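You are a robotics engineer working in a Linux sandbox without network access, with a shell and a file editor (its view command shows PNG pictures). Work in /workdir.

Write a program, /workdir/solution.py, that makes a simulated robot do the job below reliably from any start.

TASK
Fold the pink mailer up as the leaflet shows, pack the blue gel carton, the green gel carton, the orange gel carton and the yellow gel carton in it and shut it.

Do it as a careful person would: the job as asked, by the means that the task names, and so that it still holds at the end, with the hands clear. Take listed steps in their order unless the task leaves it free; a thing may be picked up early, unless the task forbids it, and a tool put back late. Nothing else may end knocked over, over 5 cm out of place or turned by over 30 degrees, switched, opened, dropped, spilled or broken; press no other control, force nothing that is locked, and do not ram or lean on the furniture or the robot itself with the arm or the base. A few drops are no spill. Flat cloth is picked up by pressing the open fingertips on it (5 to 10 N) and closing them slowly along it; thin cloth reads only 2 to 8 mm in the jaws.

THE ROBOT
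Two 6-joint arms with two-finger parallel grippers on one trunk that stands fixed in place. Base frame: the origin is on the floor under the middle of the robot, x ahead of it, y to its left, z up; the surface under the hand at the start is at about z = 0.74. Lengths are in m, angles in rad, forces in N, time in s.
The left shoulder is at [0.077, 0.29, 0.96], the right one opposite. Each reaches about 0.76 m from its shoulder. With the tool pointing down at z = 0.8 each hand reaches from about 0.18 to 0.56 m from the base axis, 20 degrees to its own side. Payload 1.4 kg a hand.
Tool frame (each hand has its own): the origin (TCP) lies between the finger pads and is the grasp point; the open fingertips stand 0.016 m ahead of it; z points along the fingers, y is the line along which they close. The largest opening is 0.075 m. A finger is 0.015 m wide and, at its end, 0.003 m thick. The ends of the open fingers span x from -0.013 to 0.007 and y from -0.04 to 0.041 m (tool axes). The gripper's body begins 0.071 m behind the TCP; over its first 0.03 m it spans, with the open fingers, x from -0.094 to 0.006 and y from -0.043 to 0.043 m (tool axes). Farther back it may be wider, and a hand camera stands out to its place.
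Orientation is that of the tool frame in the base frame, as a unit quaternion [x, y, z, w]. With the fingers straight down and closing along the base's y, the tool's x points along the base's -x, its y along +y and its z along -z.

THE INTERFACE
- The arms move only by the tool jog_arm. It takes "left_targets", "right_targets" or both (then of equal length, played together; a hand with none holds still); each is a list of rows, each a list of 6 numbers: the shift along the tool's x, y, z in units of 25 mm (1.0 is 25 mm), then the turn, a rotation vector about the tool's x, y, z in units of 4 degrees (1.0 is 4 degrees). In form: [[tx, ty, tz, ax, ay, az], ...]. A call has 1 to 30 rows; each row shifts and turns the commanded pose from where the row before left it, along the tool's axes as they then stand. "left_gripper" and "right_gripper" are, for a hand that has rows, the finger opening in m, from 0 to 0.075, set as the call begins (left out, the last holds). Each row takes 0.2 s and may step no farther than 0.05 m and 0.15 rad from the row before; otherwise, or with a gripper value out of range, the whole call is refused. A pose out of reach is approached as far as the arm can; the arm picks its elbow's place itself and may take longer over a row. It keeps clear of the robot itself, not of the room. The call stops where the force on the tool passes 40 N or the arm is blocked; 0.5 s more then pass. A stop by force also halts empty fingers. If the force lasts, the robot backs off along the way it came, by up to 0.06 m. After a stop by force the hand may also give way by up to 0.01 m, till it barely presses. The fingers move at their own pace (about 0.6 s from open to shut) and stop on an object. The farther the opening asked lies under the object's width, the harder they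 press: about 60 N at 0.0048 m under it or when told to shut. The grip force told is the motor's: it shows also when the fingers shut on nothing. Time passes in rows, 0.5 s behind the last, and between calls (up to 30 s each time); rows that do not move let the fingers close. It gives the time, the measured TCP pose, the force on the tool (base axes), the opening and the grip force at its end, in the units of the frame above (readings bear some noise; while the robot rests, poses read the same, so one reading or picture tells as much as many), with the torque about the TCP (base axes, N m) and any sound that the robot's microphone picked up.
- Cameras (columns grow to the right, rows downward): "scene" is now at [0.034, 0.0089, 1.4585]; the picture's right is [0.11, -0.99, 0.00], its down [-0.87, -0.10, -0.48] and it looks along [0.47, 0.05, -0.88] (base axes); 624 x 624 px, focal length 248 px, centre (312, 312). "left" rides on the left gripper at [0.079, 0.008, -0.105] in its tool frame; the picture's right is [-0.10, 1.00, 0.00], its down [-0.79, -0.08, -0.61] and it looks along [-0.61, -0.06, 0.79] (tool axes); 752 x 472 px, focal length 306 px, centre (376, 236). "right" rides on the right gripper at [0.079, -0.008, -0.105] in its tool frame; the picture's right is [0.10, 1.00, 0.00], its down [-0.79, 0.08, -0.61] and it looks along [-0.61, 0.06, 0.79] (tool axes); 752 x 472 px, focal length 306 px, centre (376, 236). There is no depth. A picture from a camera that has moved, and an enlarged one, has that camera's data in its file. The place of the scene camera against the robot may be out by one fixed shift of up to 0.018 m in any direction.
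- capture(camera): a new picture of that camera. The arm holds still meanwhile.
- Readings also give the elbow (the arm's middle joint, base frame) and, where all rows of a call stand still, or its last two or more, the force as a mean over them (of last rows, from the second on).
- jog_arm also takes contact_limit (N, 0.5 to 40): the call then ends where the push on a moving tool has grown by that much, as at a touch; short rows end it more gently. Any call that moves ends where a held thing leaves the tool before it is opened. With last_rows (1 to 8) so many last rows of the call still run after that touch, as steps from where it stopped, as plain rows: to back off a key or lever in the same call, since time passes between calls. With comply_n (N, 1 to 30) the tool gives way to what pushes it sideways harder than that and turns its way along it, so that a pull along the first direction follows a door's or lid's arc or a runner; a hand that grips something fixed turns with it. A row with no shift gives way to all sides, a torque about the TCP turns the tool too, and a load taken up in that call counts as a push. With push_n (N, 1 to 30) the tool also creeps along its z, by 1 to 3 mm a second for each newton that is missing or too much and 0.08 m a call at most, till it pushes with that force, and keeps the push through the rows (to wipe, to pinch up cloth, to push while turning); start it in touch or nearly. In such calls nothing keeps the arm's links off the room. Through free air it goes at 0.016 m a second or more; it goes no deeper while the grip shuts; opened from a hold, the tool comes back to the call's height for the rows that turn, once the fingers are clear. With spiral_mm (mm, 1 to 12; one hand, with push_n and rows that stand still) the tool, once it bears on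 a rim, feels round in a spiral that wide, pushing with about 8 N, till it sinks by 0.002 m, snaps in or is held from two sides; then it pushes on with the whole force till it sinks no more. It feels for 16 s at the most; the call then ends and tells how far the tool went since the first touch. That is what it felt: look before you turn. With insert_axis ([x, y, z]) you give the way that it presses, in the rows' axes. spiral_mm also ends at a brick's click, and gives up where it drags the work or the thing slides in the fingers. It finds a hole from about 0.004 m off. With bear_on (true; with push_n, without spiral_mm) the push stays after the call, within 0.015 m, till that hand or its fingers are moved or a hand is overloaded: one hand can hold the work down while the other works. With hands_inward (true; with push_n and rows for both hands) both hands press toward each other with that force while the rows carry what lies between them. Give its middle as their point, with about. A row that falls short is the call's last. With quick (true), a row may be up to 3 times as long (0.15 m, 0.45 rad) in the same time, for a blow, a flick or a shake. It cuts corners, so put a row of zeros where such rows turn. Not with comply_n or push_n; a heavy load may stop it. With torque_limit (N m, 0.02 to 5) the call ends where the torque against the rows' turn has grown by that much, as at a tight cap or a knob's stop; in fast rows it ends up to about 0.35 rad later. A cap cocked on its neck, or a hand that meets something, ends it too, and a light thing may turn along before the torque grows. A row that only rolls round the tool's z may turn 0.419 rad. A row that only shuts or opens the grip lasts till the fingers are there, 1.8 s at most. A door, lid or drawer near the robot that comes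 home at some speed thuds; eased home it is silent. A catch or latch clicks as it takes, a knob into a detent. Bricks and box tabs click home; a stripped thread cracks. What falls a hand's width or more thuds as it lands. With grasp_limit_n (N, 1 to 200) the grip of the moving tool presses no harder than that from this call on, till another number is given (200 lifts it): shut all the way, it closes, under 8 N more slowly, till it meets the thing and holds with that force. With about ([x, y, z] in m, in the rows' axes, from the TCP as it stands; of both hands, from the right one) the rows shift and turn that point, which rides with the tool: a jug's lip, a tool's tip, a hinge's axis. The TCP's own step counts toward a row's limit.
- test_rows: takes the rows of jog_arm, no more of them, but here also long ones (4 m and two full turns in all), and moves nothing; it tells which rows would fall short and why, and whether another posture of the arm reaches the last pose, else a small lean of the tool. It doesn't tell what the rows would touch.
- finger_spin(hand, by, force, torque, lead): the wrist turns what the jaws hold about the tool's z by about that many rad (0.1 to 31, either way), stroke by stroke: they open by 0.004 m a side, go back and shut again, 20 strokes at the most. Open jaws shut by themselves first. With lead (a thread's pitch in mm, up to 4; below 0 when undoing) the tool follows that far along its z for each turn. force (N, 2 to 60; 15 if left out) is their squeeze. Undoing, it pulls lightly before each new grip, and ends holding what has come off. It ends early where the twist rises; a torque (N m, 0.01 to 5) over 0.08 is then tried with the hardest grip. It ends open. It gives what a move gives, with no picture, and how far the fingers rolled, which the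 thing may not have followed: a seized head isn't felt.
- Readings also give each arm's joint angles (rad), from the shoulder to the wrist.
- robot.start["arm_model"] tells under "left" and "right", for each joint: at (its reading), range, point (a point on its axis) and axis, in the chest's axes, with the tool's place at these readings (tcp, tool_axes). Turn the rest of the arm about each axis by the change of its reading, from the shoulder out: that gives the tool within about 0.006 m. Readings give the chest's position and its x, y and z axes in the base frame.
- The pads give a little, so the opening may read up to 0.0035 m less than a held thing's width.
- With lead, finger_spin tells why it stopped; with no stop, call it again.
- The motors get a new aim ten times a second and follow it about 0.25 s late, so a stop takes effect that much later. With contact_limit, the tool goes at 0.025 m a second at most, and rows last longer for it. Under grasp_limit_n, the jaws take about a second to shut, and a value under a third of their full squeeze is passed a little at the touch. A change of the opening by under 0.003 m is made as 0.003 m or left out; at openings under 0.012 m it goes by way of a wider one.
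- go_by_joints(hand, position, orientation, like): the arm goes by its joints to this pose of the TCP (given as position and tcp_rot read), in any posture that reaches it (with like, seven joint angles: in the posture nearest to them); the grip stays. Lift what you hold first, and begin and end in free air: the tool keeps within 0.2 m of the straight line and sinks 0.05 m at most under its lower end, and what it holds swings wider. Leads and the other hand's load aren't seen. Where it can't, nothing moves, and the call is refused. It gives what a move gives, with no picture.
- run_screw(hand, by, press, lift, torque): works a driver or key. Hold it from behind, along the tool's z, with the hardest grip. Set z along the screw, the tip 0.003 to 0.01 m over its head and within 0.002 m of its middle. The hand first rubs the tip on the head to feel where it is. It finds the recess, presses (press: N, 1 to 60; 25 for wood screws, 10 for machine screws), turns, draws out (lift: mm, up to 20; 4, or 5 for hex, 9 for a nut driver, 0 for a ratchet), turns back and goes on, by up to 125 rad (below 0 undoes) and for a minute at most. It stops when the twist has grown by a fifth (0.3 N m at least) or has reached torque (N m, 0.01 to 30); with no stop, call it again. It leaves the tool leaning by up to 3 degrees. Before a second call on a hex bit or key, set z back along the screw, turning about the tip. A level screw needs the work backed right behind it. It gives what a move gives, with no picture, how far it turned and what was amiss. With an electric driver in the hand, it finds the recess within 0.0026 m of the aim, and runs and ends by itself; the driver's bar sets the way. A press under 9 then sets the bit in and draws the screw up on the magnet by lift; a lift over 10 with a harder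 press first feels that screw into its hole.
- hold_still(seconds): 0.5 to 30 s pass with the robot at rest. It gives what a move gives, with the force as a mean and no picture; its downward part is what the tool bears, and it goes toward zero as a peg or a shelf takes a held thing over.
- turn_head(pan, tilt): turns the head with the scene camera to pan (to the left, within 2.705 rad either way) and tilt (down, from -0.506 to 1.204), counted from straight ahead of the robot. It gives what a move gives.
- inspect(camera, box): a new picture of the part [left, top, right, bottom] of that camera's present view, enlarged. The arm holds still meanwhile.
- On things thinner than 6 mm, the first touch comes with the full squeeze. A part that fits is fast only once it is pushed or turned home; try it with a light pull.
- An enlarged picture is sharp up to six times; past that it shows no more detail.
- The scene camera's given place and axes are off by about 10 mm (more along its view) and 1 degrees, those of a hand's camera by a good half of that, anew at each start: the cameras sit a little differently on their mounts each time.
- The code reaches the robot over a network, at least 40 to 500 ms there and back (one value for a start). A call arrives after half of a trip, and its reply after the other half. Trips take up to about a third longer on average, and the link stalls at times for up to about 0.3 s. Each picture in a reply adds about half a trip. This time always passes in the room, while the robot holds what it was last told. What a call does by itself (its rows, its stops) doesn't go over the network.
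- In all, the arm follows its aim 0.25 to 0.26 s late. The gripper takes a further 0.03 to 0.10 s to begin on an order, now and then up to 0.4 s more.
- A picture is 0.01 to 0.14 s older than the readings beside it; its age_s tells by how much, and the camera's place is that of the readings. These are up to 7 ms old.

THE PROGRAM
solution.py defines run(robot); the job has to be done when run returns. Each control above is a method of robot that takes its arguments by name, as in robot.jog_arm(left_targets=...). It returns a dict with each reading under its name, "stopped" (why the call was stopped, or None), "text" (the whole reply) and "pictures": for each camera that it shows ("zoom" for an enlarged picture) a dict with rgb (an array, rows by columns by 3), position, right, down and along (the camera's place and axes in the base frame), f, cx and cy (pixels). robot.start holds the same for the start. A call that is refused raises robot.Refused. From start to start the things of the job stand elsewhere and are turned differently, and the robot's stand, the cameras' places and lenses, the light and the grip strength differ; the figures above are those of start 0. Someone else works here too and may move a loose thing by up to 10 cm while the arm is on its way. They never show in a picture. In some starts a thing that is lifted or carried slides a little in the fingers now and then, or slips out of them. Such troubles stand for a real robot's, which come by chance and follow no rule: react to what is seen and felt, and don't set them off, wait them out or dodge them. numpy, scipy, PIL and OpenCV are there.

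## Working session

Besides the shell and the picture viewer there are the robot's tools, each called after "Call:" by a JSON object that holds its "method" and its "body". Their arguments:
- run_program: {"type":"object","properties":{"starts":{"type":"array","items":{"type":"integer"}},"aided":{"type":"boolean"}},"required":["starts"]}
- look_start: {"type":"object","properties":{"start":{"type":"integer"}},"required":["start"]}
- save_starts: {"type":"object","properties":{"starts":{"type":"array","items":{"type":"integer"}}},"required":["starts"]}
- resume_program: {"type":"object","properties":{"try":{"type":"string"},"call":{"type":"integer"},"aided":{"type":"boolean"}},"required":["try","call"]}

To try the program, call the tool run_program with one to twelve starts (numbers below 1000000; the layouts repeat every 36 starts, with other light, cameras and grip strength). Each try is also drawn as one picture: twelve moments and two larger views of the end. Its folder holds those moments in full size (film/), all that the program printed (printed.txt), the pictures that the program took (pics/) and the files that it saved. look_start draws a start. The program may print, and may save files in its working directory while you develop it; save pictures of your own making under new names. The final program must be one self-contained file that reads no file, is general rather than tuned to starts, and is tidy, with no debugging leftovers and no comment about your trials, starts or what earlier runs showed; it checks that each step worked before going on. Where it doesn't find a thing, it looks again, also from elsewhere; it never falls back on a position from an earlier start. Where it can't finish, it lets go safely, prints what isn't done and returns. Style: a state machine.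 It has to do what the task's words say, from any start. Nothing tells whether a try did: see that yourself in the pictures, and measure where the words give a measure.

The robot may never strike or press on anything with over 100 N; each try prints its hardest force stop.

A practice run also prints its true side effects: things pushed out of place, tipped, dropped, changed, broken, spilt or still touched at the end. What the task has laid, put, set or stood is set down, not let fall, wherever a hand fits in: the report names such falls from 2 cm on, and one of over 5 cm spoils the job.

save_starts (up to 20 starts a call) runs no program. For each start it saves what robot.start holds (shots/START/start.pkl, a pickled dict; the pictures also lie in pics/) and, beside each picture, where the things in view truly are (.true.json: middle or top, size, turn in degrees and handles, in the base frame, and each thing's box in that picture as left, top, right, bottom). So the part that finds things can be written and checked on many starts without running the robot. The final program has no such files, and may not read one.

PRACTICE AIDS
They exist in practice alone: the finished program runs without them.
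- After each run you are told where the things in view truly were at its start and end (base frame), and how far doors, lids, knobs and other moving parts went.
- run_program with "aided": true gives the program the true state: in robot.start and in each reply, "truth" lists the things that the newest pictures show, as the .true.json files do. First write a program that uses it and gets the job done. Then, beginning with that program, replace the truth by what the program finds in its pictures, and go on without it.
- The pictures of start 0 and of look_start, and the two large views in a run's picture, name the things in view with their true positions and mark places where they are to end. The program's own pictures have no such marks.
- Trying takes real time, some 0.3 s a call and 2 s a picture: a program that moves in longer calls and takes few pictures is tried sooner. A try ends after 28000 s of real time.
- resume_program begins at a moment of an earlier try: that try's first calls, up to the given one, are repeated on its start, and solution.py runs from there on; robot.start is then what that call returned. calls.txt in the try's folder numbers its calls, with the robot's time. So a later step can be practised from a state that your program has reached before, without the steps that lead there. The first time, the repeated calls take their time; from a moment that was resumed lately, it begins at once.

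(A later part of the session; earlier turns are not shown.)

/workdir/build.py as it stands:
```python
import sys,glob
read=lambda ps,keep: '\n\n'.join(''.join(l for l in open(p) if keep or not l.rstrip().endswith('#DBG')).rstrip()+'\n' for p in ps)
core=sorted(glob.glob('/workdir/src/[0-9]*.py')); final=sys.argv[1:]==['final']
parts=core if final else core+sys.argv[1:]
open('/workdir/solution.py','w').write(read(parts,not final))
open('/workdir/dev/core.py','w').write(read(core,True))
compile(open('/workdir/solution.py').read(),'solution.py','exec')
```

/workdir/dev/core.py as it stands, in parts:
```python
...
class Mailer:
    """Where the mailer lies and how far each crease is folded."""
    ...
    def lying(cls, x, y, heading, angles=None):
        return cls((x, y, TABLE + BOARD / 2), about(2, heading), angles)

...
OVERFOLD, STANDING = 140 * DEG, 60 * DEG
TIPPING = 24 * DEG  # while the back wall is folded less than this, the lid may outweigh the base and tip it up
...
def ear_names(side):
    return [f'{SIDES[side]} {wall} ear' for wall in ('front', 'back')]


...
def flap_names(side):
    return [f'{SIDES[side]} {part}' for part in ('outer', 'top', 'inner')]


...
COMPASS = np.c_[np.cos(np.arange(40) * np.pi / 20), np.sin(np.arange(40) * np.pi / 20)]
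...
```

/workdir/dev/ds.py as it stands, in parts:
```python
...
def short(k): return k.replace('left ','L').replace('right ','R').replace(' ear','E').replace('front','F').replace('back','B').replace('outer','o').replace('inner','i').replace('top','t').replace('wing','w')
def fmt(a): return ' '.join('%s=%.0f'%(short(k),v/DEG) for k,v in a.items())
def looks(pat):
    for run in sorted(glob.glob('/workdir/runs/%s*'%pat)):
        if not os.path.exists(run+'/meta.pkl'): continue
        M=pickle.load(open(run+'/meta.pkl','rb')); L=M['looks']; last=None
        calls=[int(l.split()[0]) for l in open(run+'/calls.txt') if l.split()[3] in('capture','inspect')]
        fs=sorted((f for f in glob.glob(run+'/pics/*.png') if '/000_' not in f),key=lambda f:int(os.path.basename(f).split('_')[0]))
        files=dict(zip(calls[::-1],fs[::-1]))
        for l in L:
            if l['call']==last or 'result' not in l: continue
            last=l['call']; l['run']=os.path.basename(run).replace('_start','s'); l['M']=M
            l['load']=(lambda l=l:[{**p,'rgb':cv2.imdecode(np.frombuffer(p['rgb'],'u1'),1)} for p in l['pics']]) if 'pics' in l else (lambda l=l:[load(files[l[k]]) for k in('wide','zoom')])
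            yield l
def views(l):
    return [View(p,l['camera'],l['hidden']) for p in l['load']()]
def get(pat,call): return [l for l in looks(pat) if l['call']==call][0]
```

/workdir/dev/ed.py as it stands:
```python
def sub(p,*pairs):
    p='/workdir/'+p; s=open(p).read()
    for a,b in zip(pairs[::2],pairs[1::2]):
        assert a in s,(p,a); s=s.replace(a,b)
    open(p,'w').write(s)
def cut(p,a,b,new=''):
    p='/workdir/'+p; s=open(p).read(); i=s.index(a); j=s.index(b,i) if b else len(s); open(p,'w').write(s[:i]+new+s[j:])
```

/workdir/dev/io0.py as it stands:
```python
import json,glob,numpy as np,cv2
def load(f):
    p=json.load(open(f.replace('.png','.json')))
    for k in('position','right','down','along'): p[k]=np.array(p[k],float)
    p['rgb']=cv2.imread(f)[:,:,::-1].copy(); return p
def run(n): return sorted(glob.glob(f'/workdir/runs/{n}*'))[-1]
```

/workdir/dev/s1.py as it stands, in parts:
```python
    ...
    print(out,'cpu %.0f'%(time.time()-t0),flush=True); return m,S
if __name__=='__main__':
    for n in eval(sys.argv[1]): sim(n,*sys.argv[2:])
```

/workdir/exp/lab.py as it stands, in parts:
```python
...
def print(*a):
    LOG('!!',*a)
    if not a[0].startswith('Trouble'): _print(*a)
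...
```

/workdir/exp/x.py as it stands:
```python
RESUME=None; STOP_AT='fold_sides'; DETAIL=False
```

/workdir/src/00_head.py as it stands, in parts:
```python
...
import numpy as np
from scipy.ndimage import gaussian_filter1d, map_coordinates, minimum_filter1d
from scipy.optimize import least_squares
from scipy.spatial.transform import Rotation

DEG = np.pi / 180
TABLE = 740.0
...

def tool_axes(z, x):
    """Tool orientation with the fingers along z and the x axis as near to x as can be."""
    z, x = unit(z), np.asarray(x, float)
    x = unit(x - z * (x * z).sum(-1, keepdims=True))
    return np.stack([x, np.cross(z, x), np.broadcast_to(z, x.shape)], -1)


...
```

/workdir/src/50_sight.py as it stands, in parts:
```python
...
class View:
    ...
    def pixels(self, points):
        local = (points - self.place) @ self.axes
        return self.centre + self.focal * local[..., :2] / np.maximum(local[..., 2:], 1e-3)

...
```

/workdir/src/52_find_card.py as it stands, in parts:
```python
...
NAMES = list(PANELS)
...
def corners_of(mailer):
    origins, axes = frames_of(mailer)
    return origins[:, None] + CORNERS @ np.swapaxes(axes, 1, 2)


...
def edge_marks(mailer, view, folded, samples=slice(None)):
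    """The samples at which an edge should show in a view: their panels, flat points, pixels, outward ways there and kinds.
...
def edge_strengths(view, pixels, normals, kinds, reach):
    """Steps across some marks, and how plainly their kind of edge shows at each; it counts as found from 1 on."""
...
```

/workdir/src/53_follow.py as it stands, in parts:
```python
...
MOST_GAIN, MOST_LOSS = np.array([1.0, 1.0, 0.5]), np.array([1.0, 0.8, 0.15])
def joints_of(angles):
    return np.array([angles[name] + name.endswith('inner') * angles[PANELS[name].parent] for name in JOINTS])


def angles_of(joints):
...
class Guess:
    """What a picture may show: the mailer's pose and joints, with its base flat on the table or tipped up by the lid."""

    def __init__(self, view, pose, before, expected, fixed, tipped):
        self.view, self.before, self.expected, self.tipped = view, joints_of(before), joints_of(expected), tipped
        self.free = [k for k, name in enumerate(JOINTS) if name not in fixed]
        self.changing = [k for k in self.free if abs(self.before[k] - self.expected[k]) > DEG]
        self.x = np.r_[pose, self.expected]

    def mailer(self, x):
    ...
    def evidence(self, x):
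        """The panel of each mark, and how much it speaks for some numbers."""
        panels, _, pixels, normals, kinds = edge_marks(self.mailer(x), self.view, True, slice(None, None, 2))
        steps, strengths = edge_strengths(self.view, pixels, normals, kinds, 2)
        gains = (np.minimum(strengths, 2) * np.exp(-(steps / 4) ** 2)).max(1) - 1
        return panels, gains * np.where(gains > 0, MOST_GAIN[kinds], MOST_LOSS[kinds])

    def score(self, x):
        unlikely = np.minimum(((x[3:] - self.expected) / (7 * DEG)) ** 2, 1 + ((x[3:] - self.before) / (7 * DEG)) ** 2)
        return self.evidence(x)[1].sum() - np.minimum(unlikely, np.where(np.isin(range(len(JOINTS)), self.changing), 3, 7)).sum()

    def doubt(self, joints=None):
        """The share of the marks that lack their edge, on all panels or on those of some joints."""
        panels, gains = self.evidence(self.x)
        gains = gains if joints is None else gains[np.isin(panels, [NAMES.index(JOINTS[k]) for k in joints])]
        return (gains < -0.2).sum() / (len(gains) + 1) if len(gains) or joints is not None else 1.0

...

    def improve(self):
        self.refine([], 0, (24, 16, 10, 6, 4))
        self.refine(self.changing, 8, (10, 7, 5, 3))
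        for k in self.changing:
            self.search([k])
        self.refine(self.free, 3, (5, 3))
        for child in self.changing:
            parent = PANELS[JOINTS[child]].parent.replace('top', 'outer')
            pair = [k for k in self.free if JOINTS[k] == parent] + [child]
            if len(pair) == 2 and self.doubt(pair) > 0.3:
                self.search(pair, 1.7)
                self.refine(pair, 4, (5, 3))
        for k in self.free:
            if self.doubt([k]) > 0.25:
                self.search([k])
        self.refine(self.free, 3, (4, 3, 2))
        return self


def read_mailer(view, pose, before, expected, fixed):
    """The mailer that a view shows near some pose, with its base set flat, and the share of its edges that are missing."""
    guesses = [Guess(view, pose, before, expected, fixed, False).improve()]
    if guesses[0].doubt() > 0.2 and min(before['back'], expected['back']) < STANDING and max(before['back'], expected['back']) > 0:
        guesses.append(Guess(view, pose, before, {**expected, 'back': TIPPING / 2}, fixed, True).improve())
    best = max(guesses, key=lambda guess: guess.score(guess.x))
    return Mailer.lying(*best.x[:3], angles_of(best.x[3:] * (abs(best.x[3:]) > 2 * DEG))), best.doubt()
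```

```bash
cd /workdir && export OMP_NUM_THREADS=1 && python3 - <<'E'
import sys; sys.path.insert(0,'dev')
from ed import *
sub('src/00_head.py','gaussian_filter1d, map_coordinates, minimum_filter1d','gaussian_filter1d, minimum_filter1d',
'def tool_axes(z, x):','''def cross(a, b):
    return a[..., [1, 2, 0]] * b[..., [2, 0, 1]] - a[..., [2, 0, 1]] * b[..., [1, 2, 0]]


def tool_axes(z, x):''')
E
python3 build.py exp/lab.py exp/x.py && cat > dev/t1.py <<'E'
"evaluate tracker on dataset"
from ds import *
import multiprocessing as mp
def fixed_of(seated): return [n for s in seated for n in (*ear_names(s),flap_names(s)[0],flap_names(s)[2])]
def one(l):
    v=views(l)[-1]; before=l['before']; exp={**before,**l['changing']}
    t=time.process_time()
    m,d=read_mailer(v,np.array(l['prior'][:3]),before,exp,fixed_of(l['seated']))
    t=time.process_time()-t
    true={**l['result'][3],**l['true']}
    e=(joints_of(m.angles)-joints_of(true))/DEG
    p=np.r_[m.place[:2]-l['result'][:2],((m.heading-l['result'][2])/DEG+180)%360-180]
    return '%s c%d %-28s d%.2f %.1fs %s %s'%(l['run'],l['call'],l['line'][:28],d,t,p.round(0) if abs(p).max()>1.5 else '',' '.join('%s%s %.0f(%+.0f)'%(short(n),'' if l['when'].get(n,0)>=l['call'] else '?',a/DEG,x) for n,x,a in zip(JOINTS,e,joints_of(true)) if abs(x)>4))
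L=[l for p in sys.argv[1].split(',') for l in looks(p)]
if len(sys.argv)>2: L=[l for l in L if str(l['call']) in sys.argv[2].split(',')]
def f(i): return one(L[i])
with mp.Pool(2) as P:
    for r in P.imap(f,range(len(L))): print(r,flush=True)
E
cd dev && timeout 550 python3 t1.py 074
```

```text
074s23 c828                              d0.03 0.2s  
074s23 c955 seat side (left) LR 0.2      d0.03 0.2s  
074s23 c976 drag to [400.  60.   0.] L 0 d0.03 0.1s  
074s23 c1007 fold tuck (middle) RL 0.0    d0.02 0.2s  
074s23 c1050 fold wing (right wing) RL 0. d0.05 0.3s  tuck? 65(+25) Rw? 90(+15)
074s23 c1098 fold wing (left wing) LR 0.0 d0.02 0.2s  
074s23 c1121 drag to [380. 100.   0.] L 0 d0.07 0.1s  
074s23 c1150 pack yellow R 0.0            d0.08 0.1s  
074s23 c1181 pack orange R 0.0            d0.08 0.2s  
074s23 c1213 pack green R 0.0             d0.11 0.1s  
074s23 c1246 pack blue R 0.1              d0.12 0.2s  
074s23 c1267 drag to [380.  60.   0.] L 0 d0.05 0.1s  
074s23 c1304 close (middle) L 0.1         d0.03 0.2s  lid? 91(-8)
074s23 c1307 (look)                       d0.04 0.1s  
```

```bash
cd /workdir/dev && export OMP_NUM_THREADS=1 && timeout 550 python3 t1.py 061,073,075,077
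```

```text
061s23 c141 pry front (middle) L 0.3     d0.01 0.1s  
061s23 c161 fold front (middle) L 0.0    d0.27 0.5s [ -8. -10.  -0.] F 53(+25) lid 0(+4) LFE -12(+12) Lw 0(+13)
061s23 c181 fold front (middle) L 0.0    d0.01 0.1s  LFE 11(-23)
061s23 c200 drag to [320. 160.  20.] L 0 d0.01 0.1s  LFE 3(+8)
061s23 c223 pry ear (left back ear) L 0. d0.00 0.1s  
061s23 c243 raise back (left back ear) L d0.00 0.2s  
061s23 c264 fold back (left back ear) L  d0.01 0.3s  
061s23 c287 pry side (right inner) R 0.1 d0.01 0.2s  
061s23 c307 drag to [380.  60.   0.] L 0 d0.01 0.2s  
061s23 c330 pry side (left inner) L 0.1  d0.01 0.1s  
061s23 c354 pry side (left inner) L 0.1  d0.01 0.1s  
061s23 c397 fold ear (right front ear) R d0.03 0.1s  F? 77(+7)
061s23 c442 fold ear (left front ear) LR d0.00 0.1s  
061s23 c488 fold ear (right back ear) RL d0.01 0.1s  
061s23 c538 fold ear (left back ear) LR  d0.00 0.1s  
061s23 c588 lift side (right) RL 0.0     d0.01 0.1s  
061s23 c608 curl side (right) R 0.0      d0.02 0.2s  
061s23 c675 roll first side (right) RL 0 d0.02 0.4s  
061s23 c714 roll first side (right) RL 0 d0.03 0.4s  
061s23 c754 roll first side (right) RL 0 d0.02 0.4s  
061s23 c794 roll first side (right) RL 0 d0.02 0.4s  
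061s23 c834 roll first side (right) RL 0 d0.03 0.4s  Ri? 110(+4)
073s23 c610                              d0.02 0.2s  
073s23 c678 roll first side (right) RL 0 d0.03 0.4s  Ri? 144(-105)
073s23 c726 lift side (left) LR 0.0      d0.03 0.2s  Ri? 179(-36)
073s23 c746 curl side (left) L 0.1       d0.06 0.2s  
073s23 c767 drag to [420.  60. -10.] L 0 d0.03 0.1s  
073s23 c826 roll side (left) LR 0.1      d0.04 0.3s  Li? 179(-130)multiprocessing.pool.RemoteTraceback: 
"""
Traceback (most recent call last):
  File "/workdir/dev/t1.py", line 16, in f
    def f(i): return one(L[i])
                     ~~~^^^^^^
  File "/workdir/dev/t1.py", line 6, in one
    v=views(l)[-1]; before=l['before']; exp={**before,**l['changing']}
      ~~~~~^^^
  File "/workdir/dev/ds.py", line 22, in views
    return [View(p,l['camera'],l['hidden']) for p in l['load']()]
                                                     ~~~~~~~~~^^
  File "/workdir/dev/ds.py", line 19, in <lambda>
    l['load']=(lambda l=l:[{**p,'rgb':cv2.imdecode(np.frombuffer(p['rgb'],'u1'),1)} for p in l['pics']]) if 'pics' in l else (lambda l=l:[load(files[l[k]]) for k in('wide','zoom')])
                                                                                                                                               ~~~~~^^^^^^
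KeyError: 77
"""

The above exception was the direct cause of the following exception:

Traceback (most recent call last):
  File "/workdir/dev/t1.py", line 18, in <module>
    for r in P.imap(f,range(len(L))): print(r,flush=True)
             ~~~~~~^^^^^^^^^^^^^^^^^
KeyError: 77
```

```bash
cd /workdir/dev && export OMP_NUM_THREADS=1 && ls -d ../runs/07[3-7]* ; for r in ../runs/075*; do echo $r $(ls $r/pics/*.png | wc -l) $(grep -c -E "capture|inspect" $r/calls.txt); done; timeout 550 python3 t1.py 077
```

```text
../runs/073_start23
../runs/074_start23
../runs/075_start0
../runs/075_start15
../runs/075_start2
../runs/076_start2
../runs/077_start12
../runs/077_start15
../runs/077_start2
../runs/077_start20
../runs/077_start31
../runs/075_start0 247 244
../runs/075_start15 56 53
../runs/075_start2 56 53
077s12 c79 drag to [361. 140.  30.] L 0 d0.01 0.1s  
077s12 c165 pry front (middle) L 0.3     d0.01 0.2s  
077s12 c184 fold front (middle) L 0.2    d0.00 0.1s  
077s12 c207 pry ear (left back ear) L 0. d0.00 0.1s  
077s12 c226 drag to [320. 100.  20.] L 0 d0.00 0.1s  
077s12 c257 raise back (left back ear) L d0.01 0.3s  
077s12 c276 fold back (left back ear) L  d0.01 0.3s  
077s15 c81 drag to [266. 305.  37.] L 0 d0.02 0.1s  
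077s15 c102 drag to [335. 218.  49.] L 0 d0.02 0.1s  
077s15 c183 pry front (middle) L 0.3     d0.01 0.2s  
077s15 c202 drag to [340. 240.  50.] L 0 d0.01 0.1s  
077s15 c221 fold front (middle) L 0.0    d0.01 0.1s  
077s15 c244 pry ear (left back ear) L 0. d0.02 0.1s  
077s15 c277 raise back (left back ear) L d0.10 0.4s  
077s15 c297 drag to [380.  60.   0.] L 0 d0.06 0.2s  
077s15 c318 fold back (right back ear) R d0.07 0.3s  LBE? 19(-10)
077s2 c78 drag to [361.  17.  20.] L 0 d0.02 0.1s  
077s2 c162 pry front (middle) L 0.3     d0.05 0.1s  
077s2 c182 fold front (middle) L 0.0    d0.03 0.1s  
077s2 c204 pry ear (right back ear) R 0 d0.05 0.2s  
077s2 c224 drag to [360.  60.   0.] L 0 d0.05 0.2s  
077s2 c255 raise back (right back ear)  d0.13 0.4s  
077s2 c274 fold back (right back ear) R d0.02 0.3s  
077s20 c139 pry front (middle) L 0.3     d0.01 0.1s  
077s20 c158 fold front (middle) L 0.0    d0.01 0.2s  
077s20 c181 pry ear (left back ear) L 0. d0.01 0.1s  
077s20 c213 raise back (left back ear) L d0.10 0.4s  lid 0(-5) LBE 9(+5)
077s20 c231 drag to [380.  60. -10.] L 0 d0.09 0.2s  
077s20 c252 fold back (right back ear) R d0.09 0.2s  
077s31 c74 drag to [357.  82.  20.] L 0 d0.01 0.1s  
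077s31 c158 pry front (middle) L 0.3     d0.01 0.2s  
077s31 c178 fold front (middle) L 0.0    d0.01 0.1s  
077s31 c201 pry ear (left back ear) L 0. d0.00 0.1s  
077s31 c221 drag to [360.  40.   0.] L 0 d0.00 0.1s  
077s31 c250 raise back (left back ear) L d0.08 0.3s  
077s31 c270 fold back (right back ear) R d0.01 0.4s  LBE? 27(-20)
```

```bash
cd /workdir/dev && export OMP_NUM_THREADS=1 && sed -n 70,82p ../runs/075_start0/calls.txt | cut -c1-100; cat > t2.py <<'E'
"draw tracker results"
from ds import *
def fixed_of(seated): return [n for s in seated for n in (*ear_names(s),flap_names(s)[0],flap_names(s)[2])]
def draw(v,m,marks=True,k=2):
    im=cv2.resize(v.rgb.astype('u1')[...,::-1].copy(),None,fx=k,fy=k,interpolation=cv2.INTER_CUBIC)
    if m is not None:
        p,_,px,nr,kinds=edge_marks(m,v,True)
        st,S=edge_strengths(v,px,nr,kinds,2); g=(np.minimum(S,2)*np.exp(-(st/4)**2)).max(1)-1
        for q,kk,gg in zip(px,kinds,g):
            c=[(0,160,0),(255,0,0),(0,200,255)][kk]; q=tuple(((q+.5)*k).astype(int).tolist())
            cv2.circle(im,q,2,c if gg>-0.2 else (0,0,0),-1)
    return im
def crop(im,v,m,k=2):
    px=v.pixels(corners_of(m).reshape(-1,3))*k; a=np.maximum(px.min(0)-25,0).astype(int); b=(px.max(0)+25).astype(int)
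    return im[a[1]:b[1],a[0]:b[0]]
def grid(rows,W=1500):
    out=[]
    for r in rows:
        h=max(i.shape[0] for i in r); x=np.hstack([np.pad(i,((0,h-i.shape[0]),(0,4),(0,0))) for i in r]); out.append(cv2.resize(x,(W,int(h*W/x.shape[1])),interpolation=cv2.INTER_AREA))
    return np.vstack(out)
if __name__=='__main__':
    rows=[]
    for a in sys.argv[1:]:
        pat,c=a.split(':'); l=get(pat,int(c)); v=views(l)[-1]; before=l['before']; exp={**before,**l['changing']}
        m,d=read_mailer(v,np.array(l['prior'][:3]),before,exp,fixed_of(l['seated']))
        t=Mailer.lying(*l['result'][:3],{**l['result'][3],**l['true']})
        print(a,'est',fmt(m.angles),'\n true',fmt(t.angles),'\n exp',fmt(l['changing']))
        rows.append([crop(draw(v,x),v,t) for x in(None,m,t)])
    cv2.imwrite('/tmp/t2.png',grid(rows))
E
python3 t2.py 061:161 073:678 073:826
```

```text
70 164.0 s jog_arm
71 165.0 s jog_arm
72 166.6 s jog_arm
73 167.9 s jog_arm
74 169.7 s jog_arm
75 175.1 s jog_arm
76 176.2 s go_by_joints
77 176.5 s capture
78 177.1 s inspect
79 181.8 s jog_arm
80 183.1 s hold_still
81 183.6 s capture
82 190.0 s jog_arm
061:161 est base=0 F=78 B=0 lid=5 tuck=0 RFE=0 RBE=3 Ro=0 Rt=0 Ri=4 Rw=3 LFE=0 LBE=0 Lo=0 Lt=0 Li=0 Lw=14 
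 true base=0 F=53 B=1 lid=0 tuck=0 RFE=-0 RBE=0 Ro=0 Rt=-0 Ri=-0 Rw=0 LFE=-12 LBE=0 Lo=0 Lt=-0 Li=-0 Lw=0 
 exp F=82
073:678 est base=0 F=87 B=91 lid=0 tuck=0 RFE=86 RBE=91 Ro=90 Rt=14 Ri=25 Rw=0 LFE=90 LBE=91 Lo=0 Lt=0 Li=27 Lw=0 
 true base=0 F=88 B=91 lid=-1 tuck=-0 RFE=90 RBE=90 Ro=90 Rt=45 Ri=99 Rw=0 LFE=90 LBE=91 Lo=0 Lt=0 Li=27 Lw=1 
 exp Ro=90 Rt=82 Ri=98 F=89 B=89
073:826 est base=0 F=89 B=90 lid=0 tuck=0 RFE=90 RBE=90 Ro=90 Rt=81 Ri=99 Rw=0 LFE=90 LBE=91 Lo=89 Lt=29 Li=20 Lw=0 
 true base=0 F=89 B=91 lid=-0 tuck=-0 RFE=90 RBE=90 Ro=90 Rt=81 Ri=99 Rw=0 LFE=90 LBE=90 Lo=90 Lt=80 Li=99 Lw=1 
 exp Lo=90 Lt=82 Li=98 F=89 B=89
```

View /tmp/t2.png

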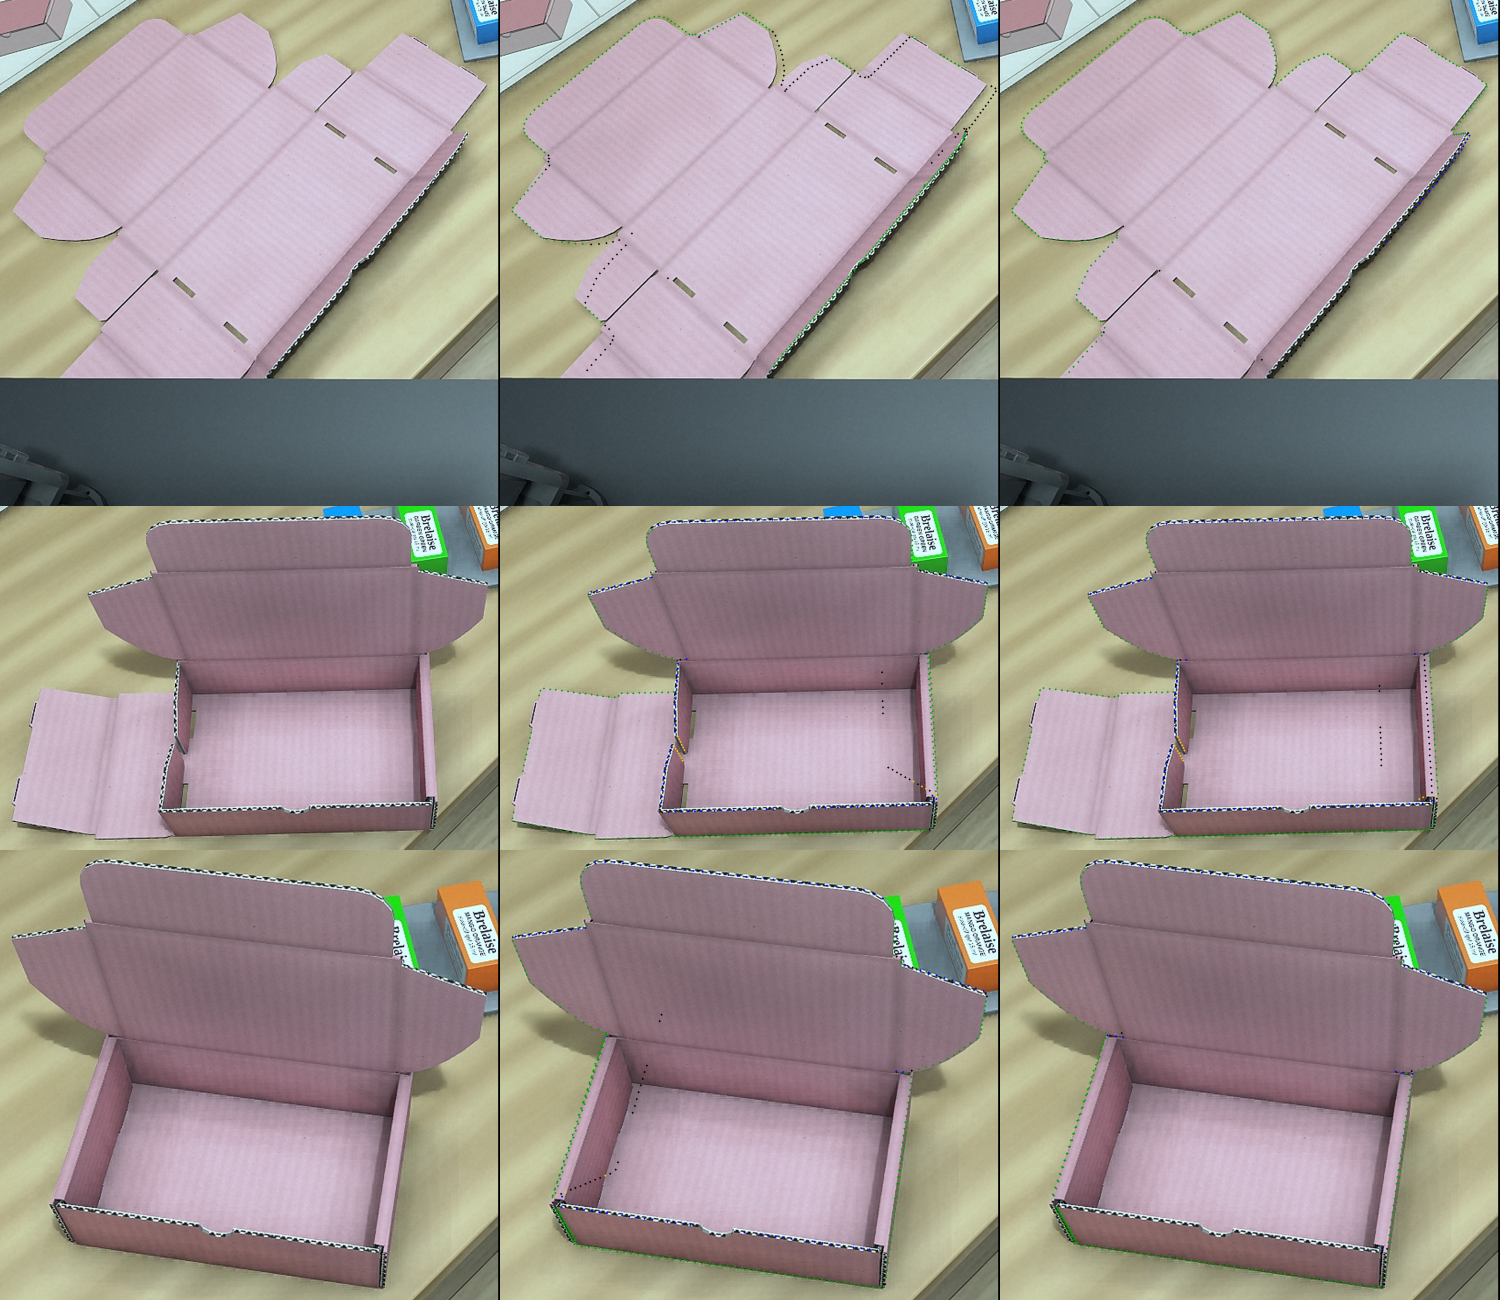

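```bash
cd /workdir/dev && export OMP_NUM_THREADS=1 && cat > t3.py <<'E'
from t2 import *
for a in sys.argv[1:]:
    pat,c=a.split(':'); l=get(pat,int(c)); v=views(l)[-1]; before=l['before']; exp={**before,**l['changing']}
    g=Guess(v,np.array(l['prior'][:3]),before,exp,fixed_of(l['seated']),False); print(a,'prior off',np.subtract(l['prior'][:3],l['result'][:3])/(1,1,DEG)); g.improve()
    xt=np.r_[l['result'][:3],joints_of({**l['result'][3],**l['true']})]
    for x in (g.x,xt):
        p,e=g.evidence(x); print('%.1f %.1f'%(g.score(x),e.sum()),' '.join('%s %.1f/%d'%(short(n),e[p==i].sum(),(p==i).sum()) for i,n in enumerate(NAMES) if (p==i).any()))
E
python3 t3.py 061:161 073:678 073:826 061:181 077_start31:270; grep -c . ../runs/075_start0/calls.txt; ls ../runs/075_start0/pics | head -12
```

```text
061:161 prior off [-11.5 -12.4  -1.5]
48.8 53.9 base 17.2/20 F 18.1/22 lid -0.4/2 tuck 23.5/26 RFE 3.9/12 RBE -2.9/10 Ro 4.2/7 Rt -0.1/2 Ri -6.6/18 Rw -1.4/16 LBE -4.7/9 Lo -0.9/1 Li -1.9/2 Lw 6.0/16
74.9 80.8 F -13.9/17 lid 1.8/3 tuck 19.3/26 RFE 3.6/10 RBE 9.9/10 Ro 1.0/1 Rt 1.9/2 Ri 17.3/18 Rw 14.6/16 LBE 8.4/9 Lo 0.3/1 Li 0.8/3 Lw 15.9/16
073:678 prior off [ 1.1 -1.8 -0.4]
162.4 165.5 base 23.5/24 F 36.9/40 B 0.7/1 lid 0.4/2 tuck 17.8/26 RFE 0.9/1 Ro 1.1/2 Rt 12.4/14 Ri 8.9/21 Rw 3.8/16 LFE 7.4/9 LBE 7.5/9 Lo 11.0/11 Li 17.8/18 Lw 15.6/16
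153.4 156.8 base 23.2/24 F 38.7/40 B 1.0/1 lid 0.2/2 tuck 17.7/26 RFE 0.9/1 Ro 0.3/2 Rt 12.5/13 Ri -0.0/6 Rw 2.8/16 LFE 7.4/9 LBE 7.5/9 Lo 10.9/11 Li 17.9/18 Lw 16.0/16
073:826 prior off [-0.5 -0.1  0.1]
175.3 178.3 base 32.2/35 F 40.9/44 B 0.7/1 lid 0.4/2 tuck 23.3/26 Rt 8.4/12 Rw 12.5/16 LFE 5.0/7 Lo 18.6/19 Lt 13.0/13 Li 7.4/24 Lw 15.9/16
147.9 148.0 base 31.9/35 F 24.4/26 B 1.1/2 lid -0.4/3 tuck 19.0/26 RFE 1.0/1 Ro -1.9/2 Rt 7.2/12 Rw 14.1/16 LFE 4.3/6 Lo 18.6/19 Lt 12.9/13 Lw 15.8/16
061:181 prior off [ 6.2 -3.7  0.1]
181.2 181.3 base 21.9/22 F 37.9/40 lid 1.7/3 tuck 26.0/26 RFE 12.6/14 RBE 9.9/10 Ro 6.9/7 Rt 2.0/2 Ri 17.9/18 Rw 15.8/16 LFE 0.1/1 LBE 9.0/9 Lo 1.0/1 Li 2.8/3 Lw 15.7/16
160.4 167.6 base 22.0/22 F 23.9/26 lid 1.6/3 tuck 26.0/26 RFE 11.0/12 RBE 9.9/10 Ro 6.9/7 Rt 2.0/2 Ri 17.9/18 Rw 15.8/16 LFE 1.0/1 LBE 10.0/10 Lo 1.0/1 Li 3.0/3 Lw 15.7/16
077_start31:270 prior off [-23.1 -14.9  13.3]
188.6 196.9 base 21.8/22 F 37.3/38 B -0.3/2 lid 0.1/2 tuck 17.2/26 RFE 11.5/13 RBE 9.8/10 Ro 7.3/8 Rt 1.9/2 Ri 17.3/18 Rw 14.2/15 LFE 11.3/12 LBE 8.4/9 Lo 5.9/6 Li 17.9/18 Lw 15.3/16
174.5 175.5 base 21.9/22 F 35.7/37 B -0.4/2 lid 0.1/2 tuck 15.8/26 RFE 8.0/11 RBE 9.7/10 Ro 7.3/8 Rt 1.9/2 Ri 17.3/18 Rw 14.2/15 LFE 9.1/10 LBE -4.3/9 Lo 5.9/6 Li 17.9/18 Lw 15.4/16
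1229
000_left.json
000_left.png
000_right.json
000_right.png
000_scene.json
000_scene.png
013_scene.json
013_scene.png
014_zoom.json
014_zoom.png
015_scene.json
015_scene.png
```

```bash
cd /workdir && export OMP_NUM_THREADS=1 && python3 - <<'E'
import sys; sys.path.insert(0,'dev')
from ed import *
sub('src/53_follow.py','''        """The panel of each mark, and how much it speaks for some numbers."""
''','''        """The panel of each mark, and how much it speaks for some numbers. Marks that crowd together share their say."""
''','''        return panels, gains * np.where(gains > 0, MOST_GAIN[kinds], MOST_LOSS[kinds])
''','''        spacing = 10 * self.view.focal / np.linalg.norm(np.r_[x[:2], TABLE] - self.view.place)
        crowds = np.maximum(1 - cdist(pixels, pixels) / spacing, 0).sum(1)
        return panels, gains * np.where(gains > 0, MOST_GAIN[kinds] / crowds, MOST_LOSS[kinds])
''')
cut('src/53_follow.py','def read_mailer',None,'''def read_mailer(view, pose, before, expected, fixed):
    """The mailer that a view shows near some pose, with its base set flat, and the share of its edges that are missing."""
    starts = [(0, expected, False), (0, before, False)]
    if min(before['back'], expected['back']) < STANDING and max(before['back'], expected['back']) > 0:
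        starts.append((0, {**expected, 'back': TIPPING / 2}, True))
    starts += [(shift, expected, False) for shift in np.pad(22 * COMPASS[::5], ((0, 0), (0, 1)))]
    best = None
    for shift, angles, tipped in starts:
        if best is None or best.doubt() > 0.1:
            guess = Guess(view, before, expected, fixed, tipped).improve(pose + shift, angles)
            best = max(best or guess, guess, key=lambda guess: guess.score(guess.x))
    return Mailer.lying(*best.x[:3], angles_of(best.x[3:] * (abs(best.x[3:]) > 2 * DEG))), best.doubt()
''')
sub('src/53_follow.py','def __init__(self, view, pose, before, expected, fixed, tipped):','def __init__(self, view, before, expected, fixed, tipped):',
'''        self.x = np.r_[pose, self.expected]
''','''        self.x = None
''','''    def improve(self):
''','''    def improve(self, pose, angles):
        self.x = np.r_[pose, joints_of(angles)]
''')
sub('src/00_head.py','from scipy.spatial.transform','from scipy.spatial.distance import cdist\nfrom scipy.spatial.transform')
sub('dev/t3.py',"Guess(v,np.array(l['prior'][:3]),before","Guess(v,before","g.improve()","g.improve(np.array(l['prior'][:3]),exp)")
sub('dev/ds.py',"if l.split()[3] in('capture','inspect')]","if l.split()[3] in('capture','inspect')]",
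"(lambda l=l:[load(files[l[k]]) for k in('wide','zoom')])","(lambda l=l,files=files:[load(files[l[k]]) for k in('wide','zoom')])")
sub('dev/t1.py',"for r in P.imap(f,range(len(L))): print(r,flush=True)","""R=P.map(f,range(len(L)))
for r in R:
    if '(+' in r or '(-' in r or '[ ' in r[40:] or '[-' in r[40:] or float(r.split(' d0')[-1].split()[0])>0.15: print(r)
print(len(R))""")
E
python3 build.py exp/lab.py exp/x.py && cd dev && timeout 550 python3 t1.py 061,073,074,075,077
```

```text
061s23 c161 fold front (middle) L 0.0    d0.01 0.6s  LFE -12(+12)
061s23 c181 fold front (middle) L 0.0    d0.01 0.1s  LFE 11(-23)
061s23 c200 drag to [320. 160.  20.] L 0 d0.01 0.1s  LFE 3(+8)
061s23 c397 fold ear (right front ear) R d0.03 0.1s  F? 77(+7)
061s23 c675 roll first side (right) RL 0 d0.01 0.5s  RBE? 90(+4)
061s23 c834 roll first side (right) RL 0 d0.03 0.5s  Ri? 110(+4)
073s23 c678 roll first side (right) RL 0 d0.03 0.4s  Ri? 144(+36)
073s23 c726 lift side (left) LR 0.0      d0.03 0.3s  Ri? 179(-36)
074s23 c1050 fold wing (right wing) RL 0. d0.08 0.2s  tuck? 65(+6) Rw? 90(+4)
074s23 c1181 pack orange R 0.0            d0.10 3.3s  Rw? 90(+4)
075s0 c76 drag to [360. 120.  30.] L 0 d0.81 5.4s [ -0.  -3. -45.] B 0(+56) lid 0(+70) tuck 0(-12)
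075s0 c273 raise back (left back ear) L d0.01 2.5s [-2. -1.  0.] 
075s0 c282 fold back (left back ear) L  d0.17 5.1s  F 81(-72)
075s0 c297 fold back (left back ear) L  d0.01 2.6s [-2. -0.  0.] 
075s0 c325 fold back (left back ear) L  d0.01 3.8s [-2. -1.  0.] 
075s0 c340 fold back (left back ear) L  d0.01 3.8s [-2. -1.  0.] 
075s0 c357 drag to [360.  20.  10.] L 0 d0.05 1.2s  B? 21(-13) lid? -0(+21) tuck? 0(-10) RBE? 1(+8) Rw? 0(+7) LBE? 25(-5)
075s0 c686 curl side (right) R 0.0      d0.03 0.2s  Ri? 59(+5)
075s0 c831 roll first side (right) RL 0 d0.04 1.5s  LFE 83(+8)
075s0 c877 lift side (left) LR 0.0      d0.03 0.2s  LBE? 82(+8)
075s0 c1022 fold wing (right wing) RL 0. d0.06 0.1s  tuck? 59(+13)
075s15 c77 drag to [320. 220.  50.] L 0 d0.94 5.1s [-56.  -7.  33.] B? 0(+58) lid? 0(+69) Ri? 0(+105)
075s15 c97 drag to [320. 220.  50.] L 0 d0.87 5.0s [-48.  -6.  28.] B? 0(+103) lid? 0(+18) tuck? 0(-8) RBE? 0(+6) Ri? 0(+101)
075s15 c117 drag to [320. 220.  50.] L 0 d0.89 5.2s [-39.  32.  26.] B? 0(+43) lid? 0(+83) Ri? 0(+98)
075s15 c137 drag to [320. 220.  50.] L 0 d0.97 5.4s [-45.  31.  27.] B? 0(+78) lid? 0(+50) Ri? 0(+102)
075s15 c156 drag to [320. 220.  50.] L 0 d0.94 5.4s [-40.  37.  25.] B? 0(+46) lid? 0(+83) Ri? 0(+98)
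075s2 c74 drag to [360.  20.  20.] L 0 d0.93 5.8s [-10.  39.  16.] B? 0(+103) lid? 0(+10) tuck? 0(+6) RBE? 0(+6) Ri 0(+102) Rw? 0(+6) Lw? 0(+6)
075s2 c93 drag to [360.  20.  20.] L 0 d0.88 6.1s [-8. 33. 15.] Ri 0(+102) Lw? 0(+51)
077s20 c213 raise back (left back ear) L d0.10 7.1s  lid 0(-5) LBE 9(+5)
077s31 c270 fold back (right back ear) R d0.01 0.5s  LBE? 27(-20)
121
```

```bash
cd /workdir/dev && export OMP_NUM_THREADS=1 && python3 t2.py 075_start0:282 075_start0:357 077_start20:213
```

```text
075_start0:282 est base=0 F=9 B=21 lid=0 tuck=-0 RFE=-0 RBE=0 Ro=0 Rt=0 Ri=0 Rw=-0 LFE=0 LBE=30 Lo=0 Lt=0 Li=0 Lw=-0 
 true base=0 F=81 B=21 lid=-0 tuck=0 RFE=-1 RBE=1 Ro=1 Rt=0 Ri=-0 Rw=0 LFE=-1 LBE=31 Lo=0 Lt=0 Li=-0 Lw=0 
 exp 
075_start0:357 est base=0 F=73 B=8 lid=21 tuck=-10 RFE=-0 RBE=9 Ro=-0 Rt=0 Ri=2 Rw=7 LFE=-0 LBE=20 Lo=-0 Lt=0 Li=2 Lw=4 
 true base=0 F=72 B=21 lid=-0 tuck=0 RFE=-1 RBE=1 Ro=0 Rt=0 Ri=-0 Rw=0 LFE=-1 LBE=25 Lo=1 Lt=0 Li=-0 Lw=0 
 exp 
077_start20:213 est base=0 F=82 B=33 lid=-5 tuck=-0 RFE=-0 RBE=-0 Ro=-0 Rt=0 Ri=2 Rw=-0 LFE=-0 LBE=14 Lo=-0 Lt=0 Li=0 Lw=-2 
 true base=0 F=82 B=29 lid=-0 tuck=0 RFE=-1 RBE=1 Ro=0 Rt=-0 Ri=0 Rw=1 LFE=-1 LBE=9 Lo=0 Lt=-0 Li=-0 Lw=0 
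 exp LBE=30 B=32
```

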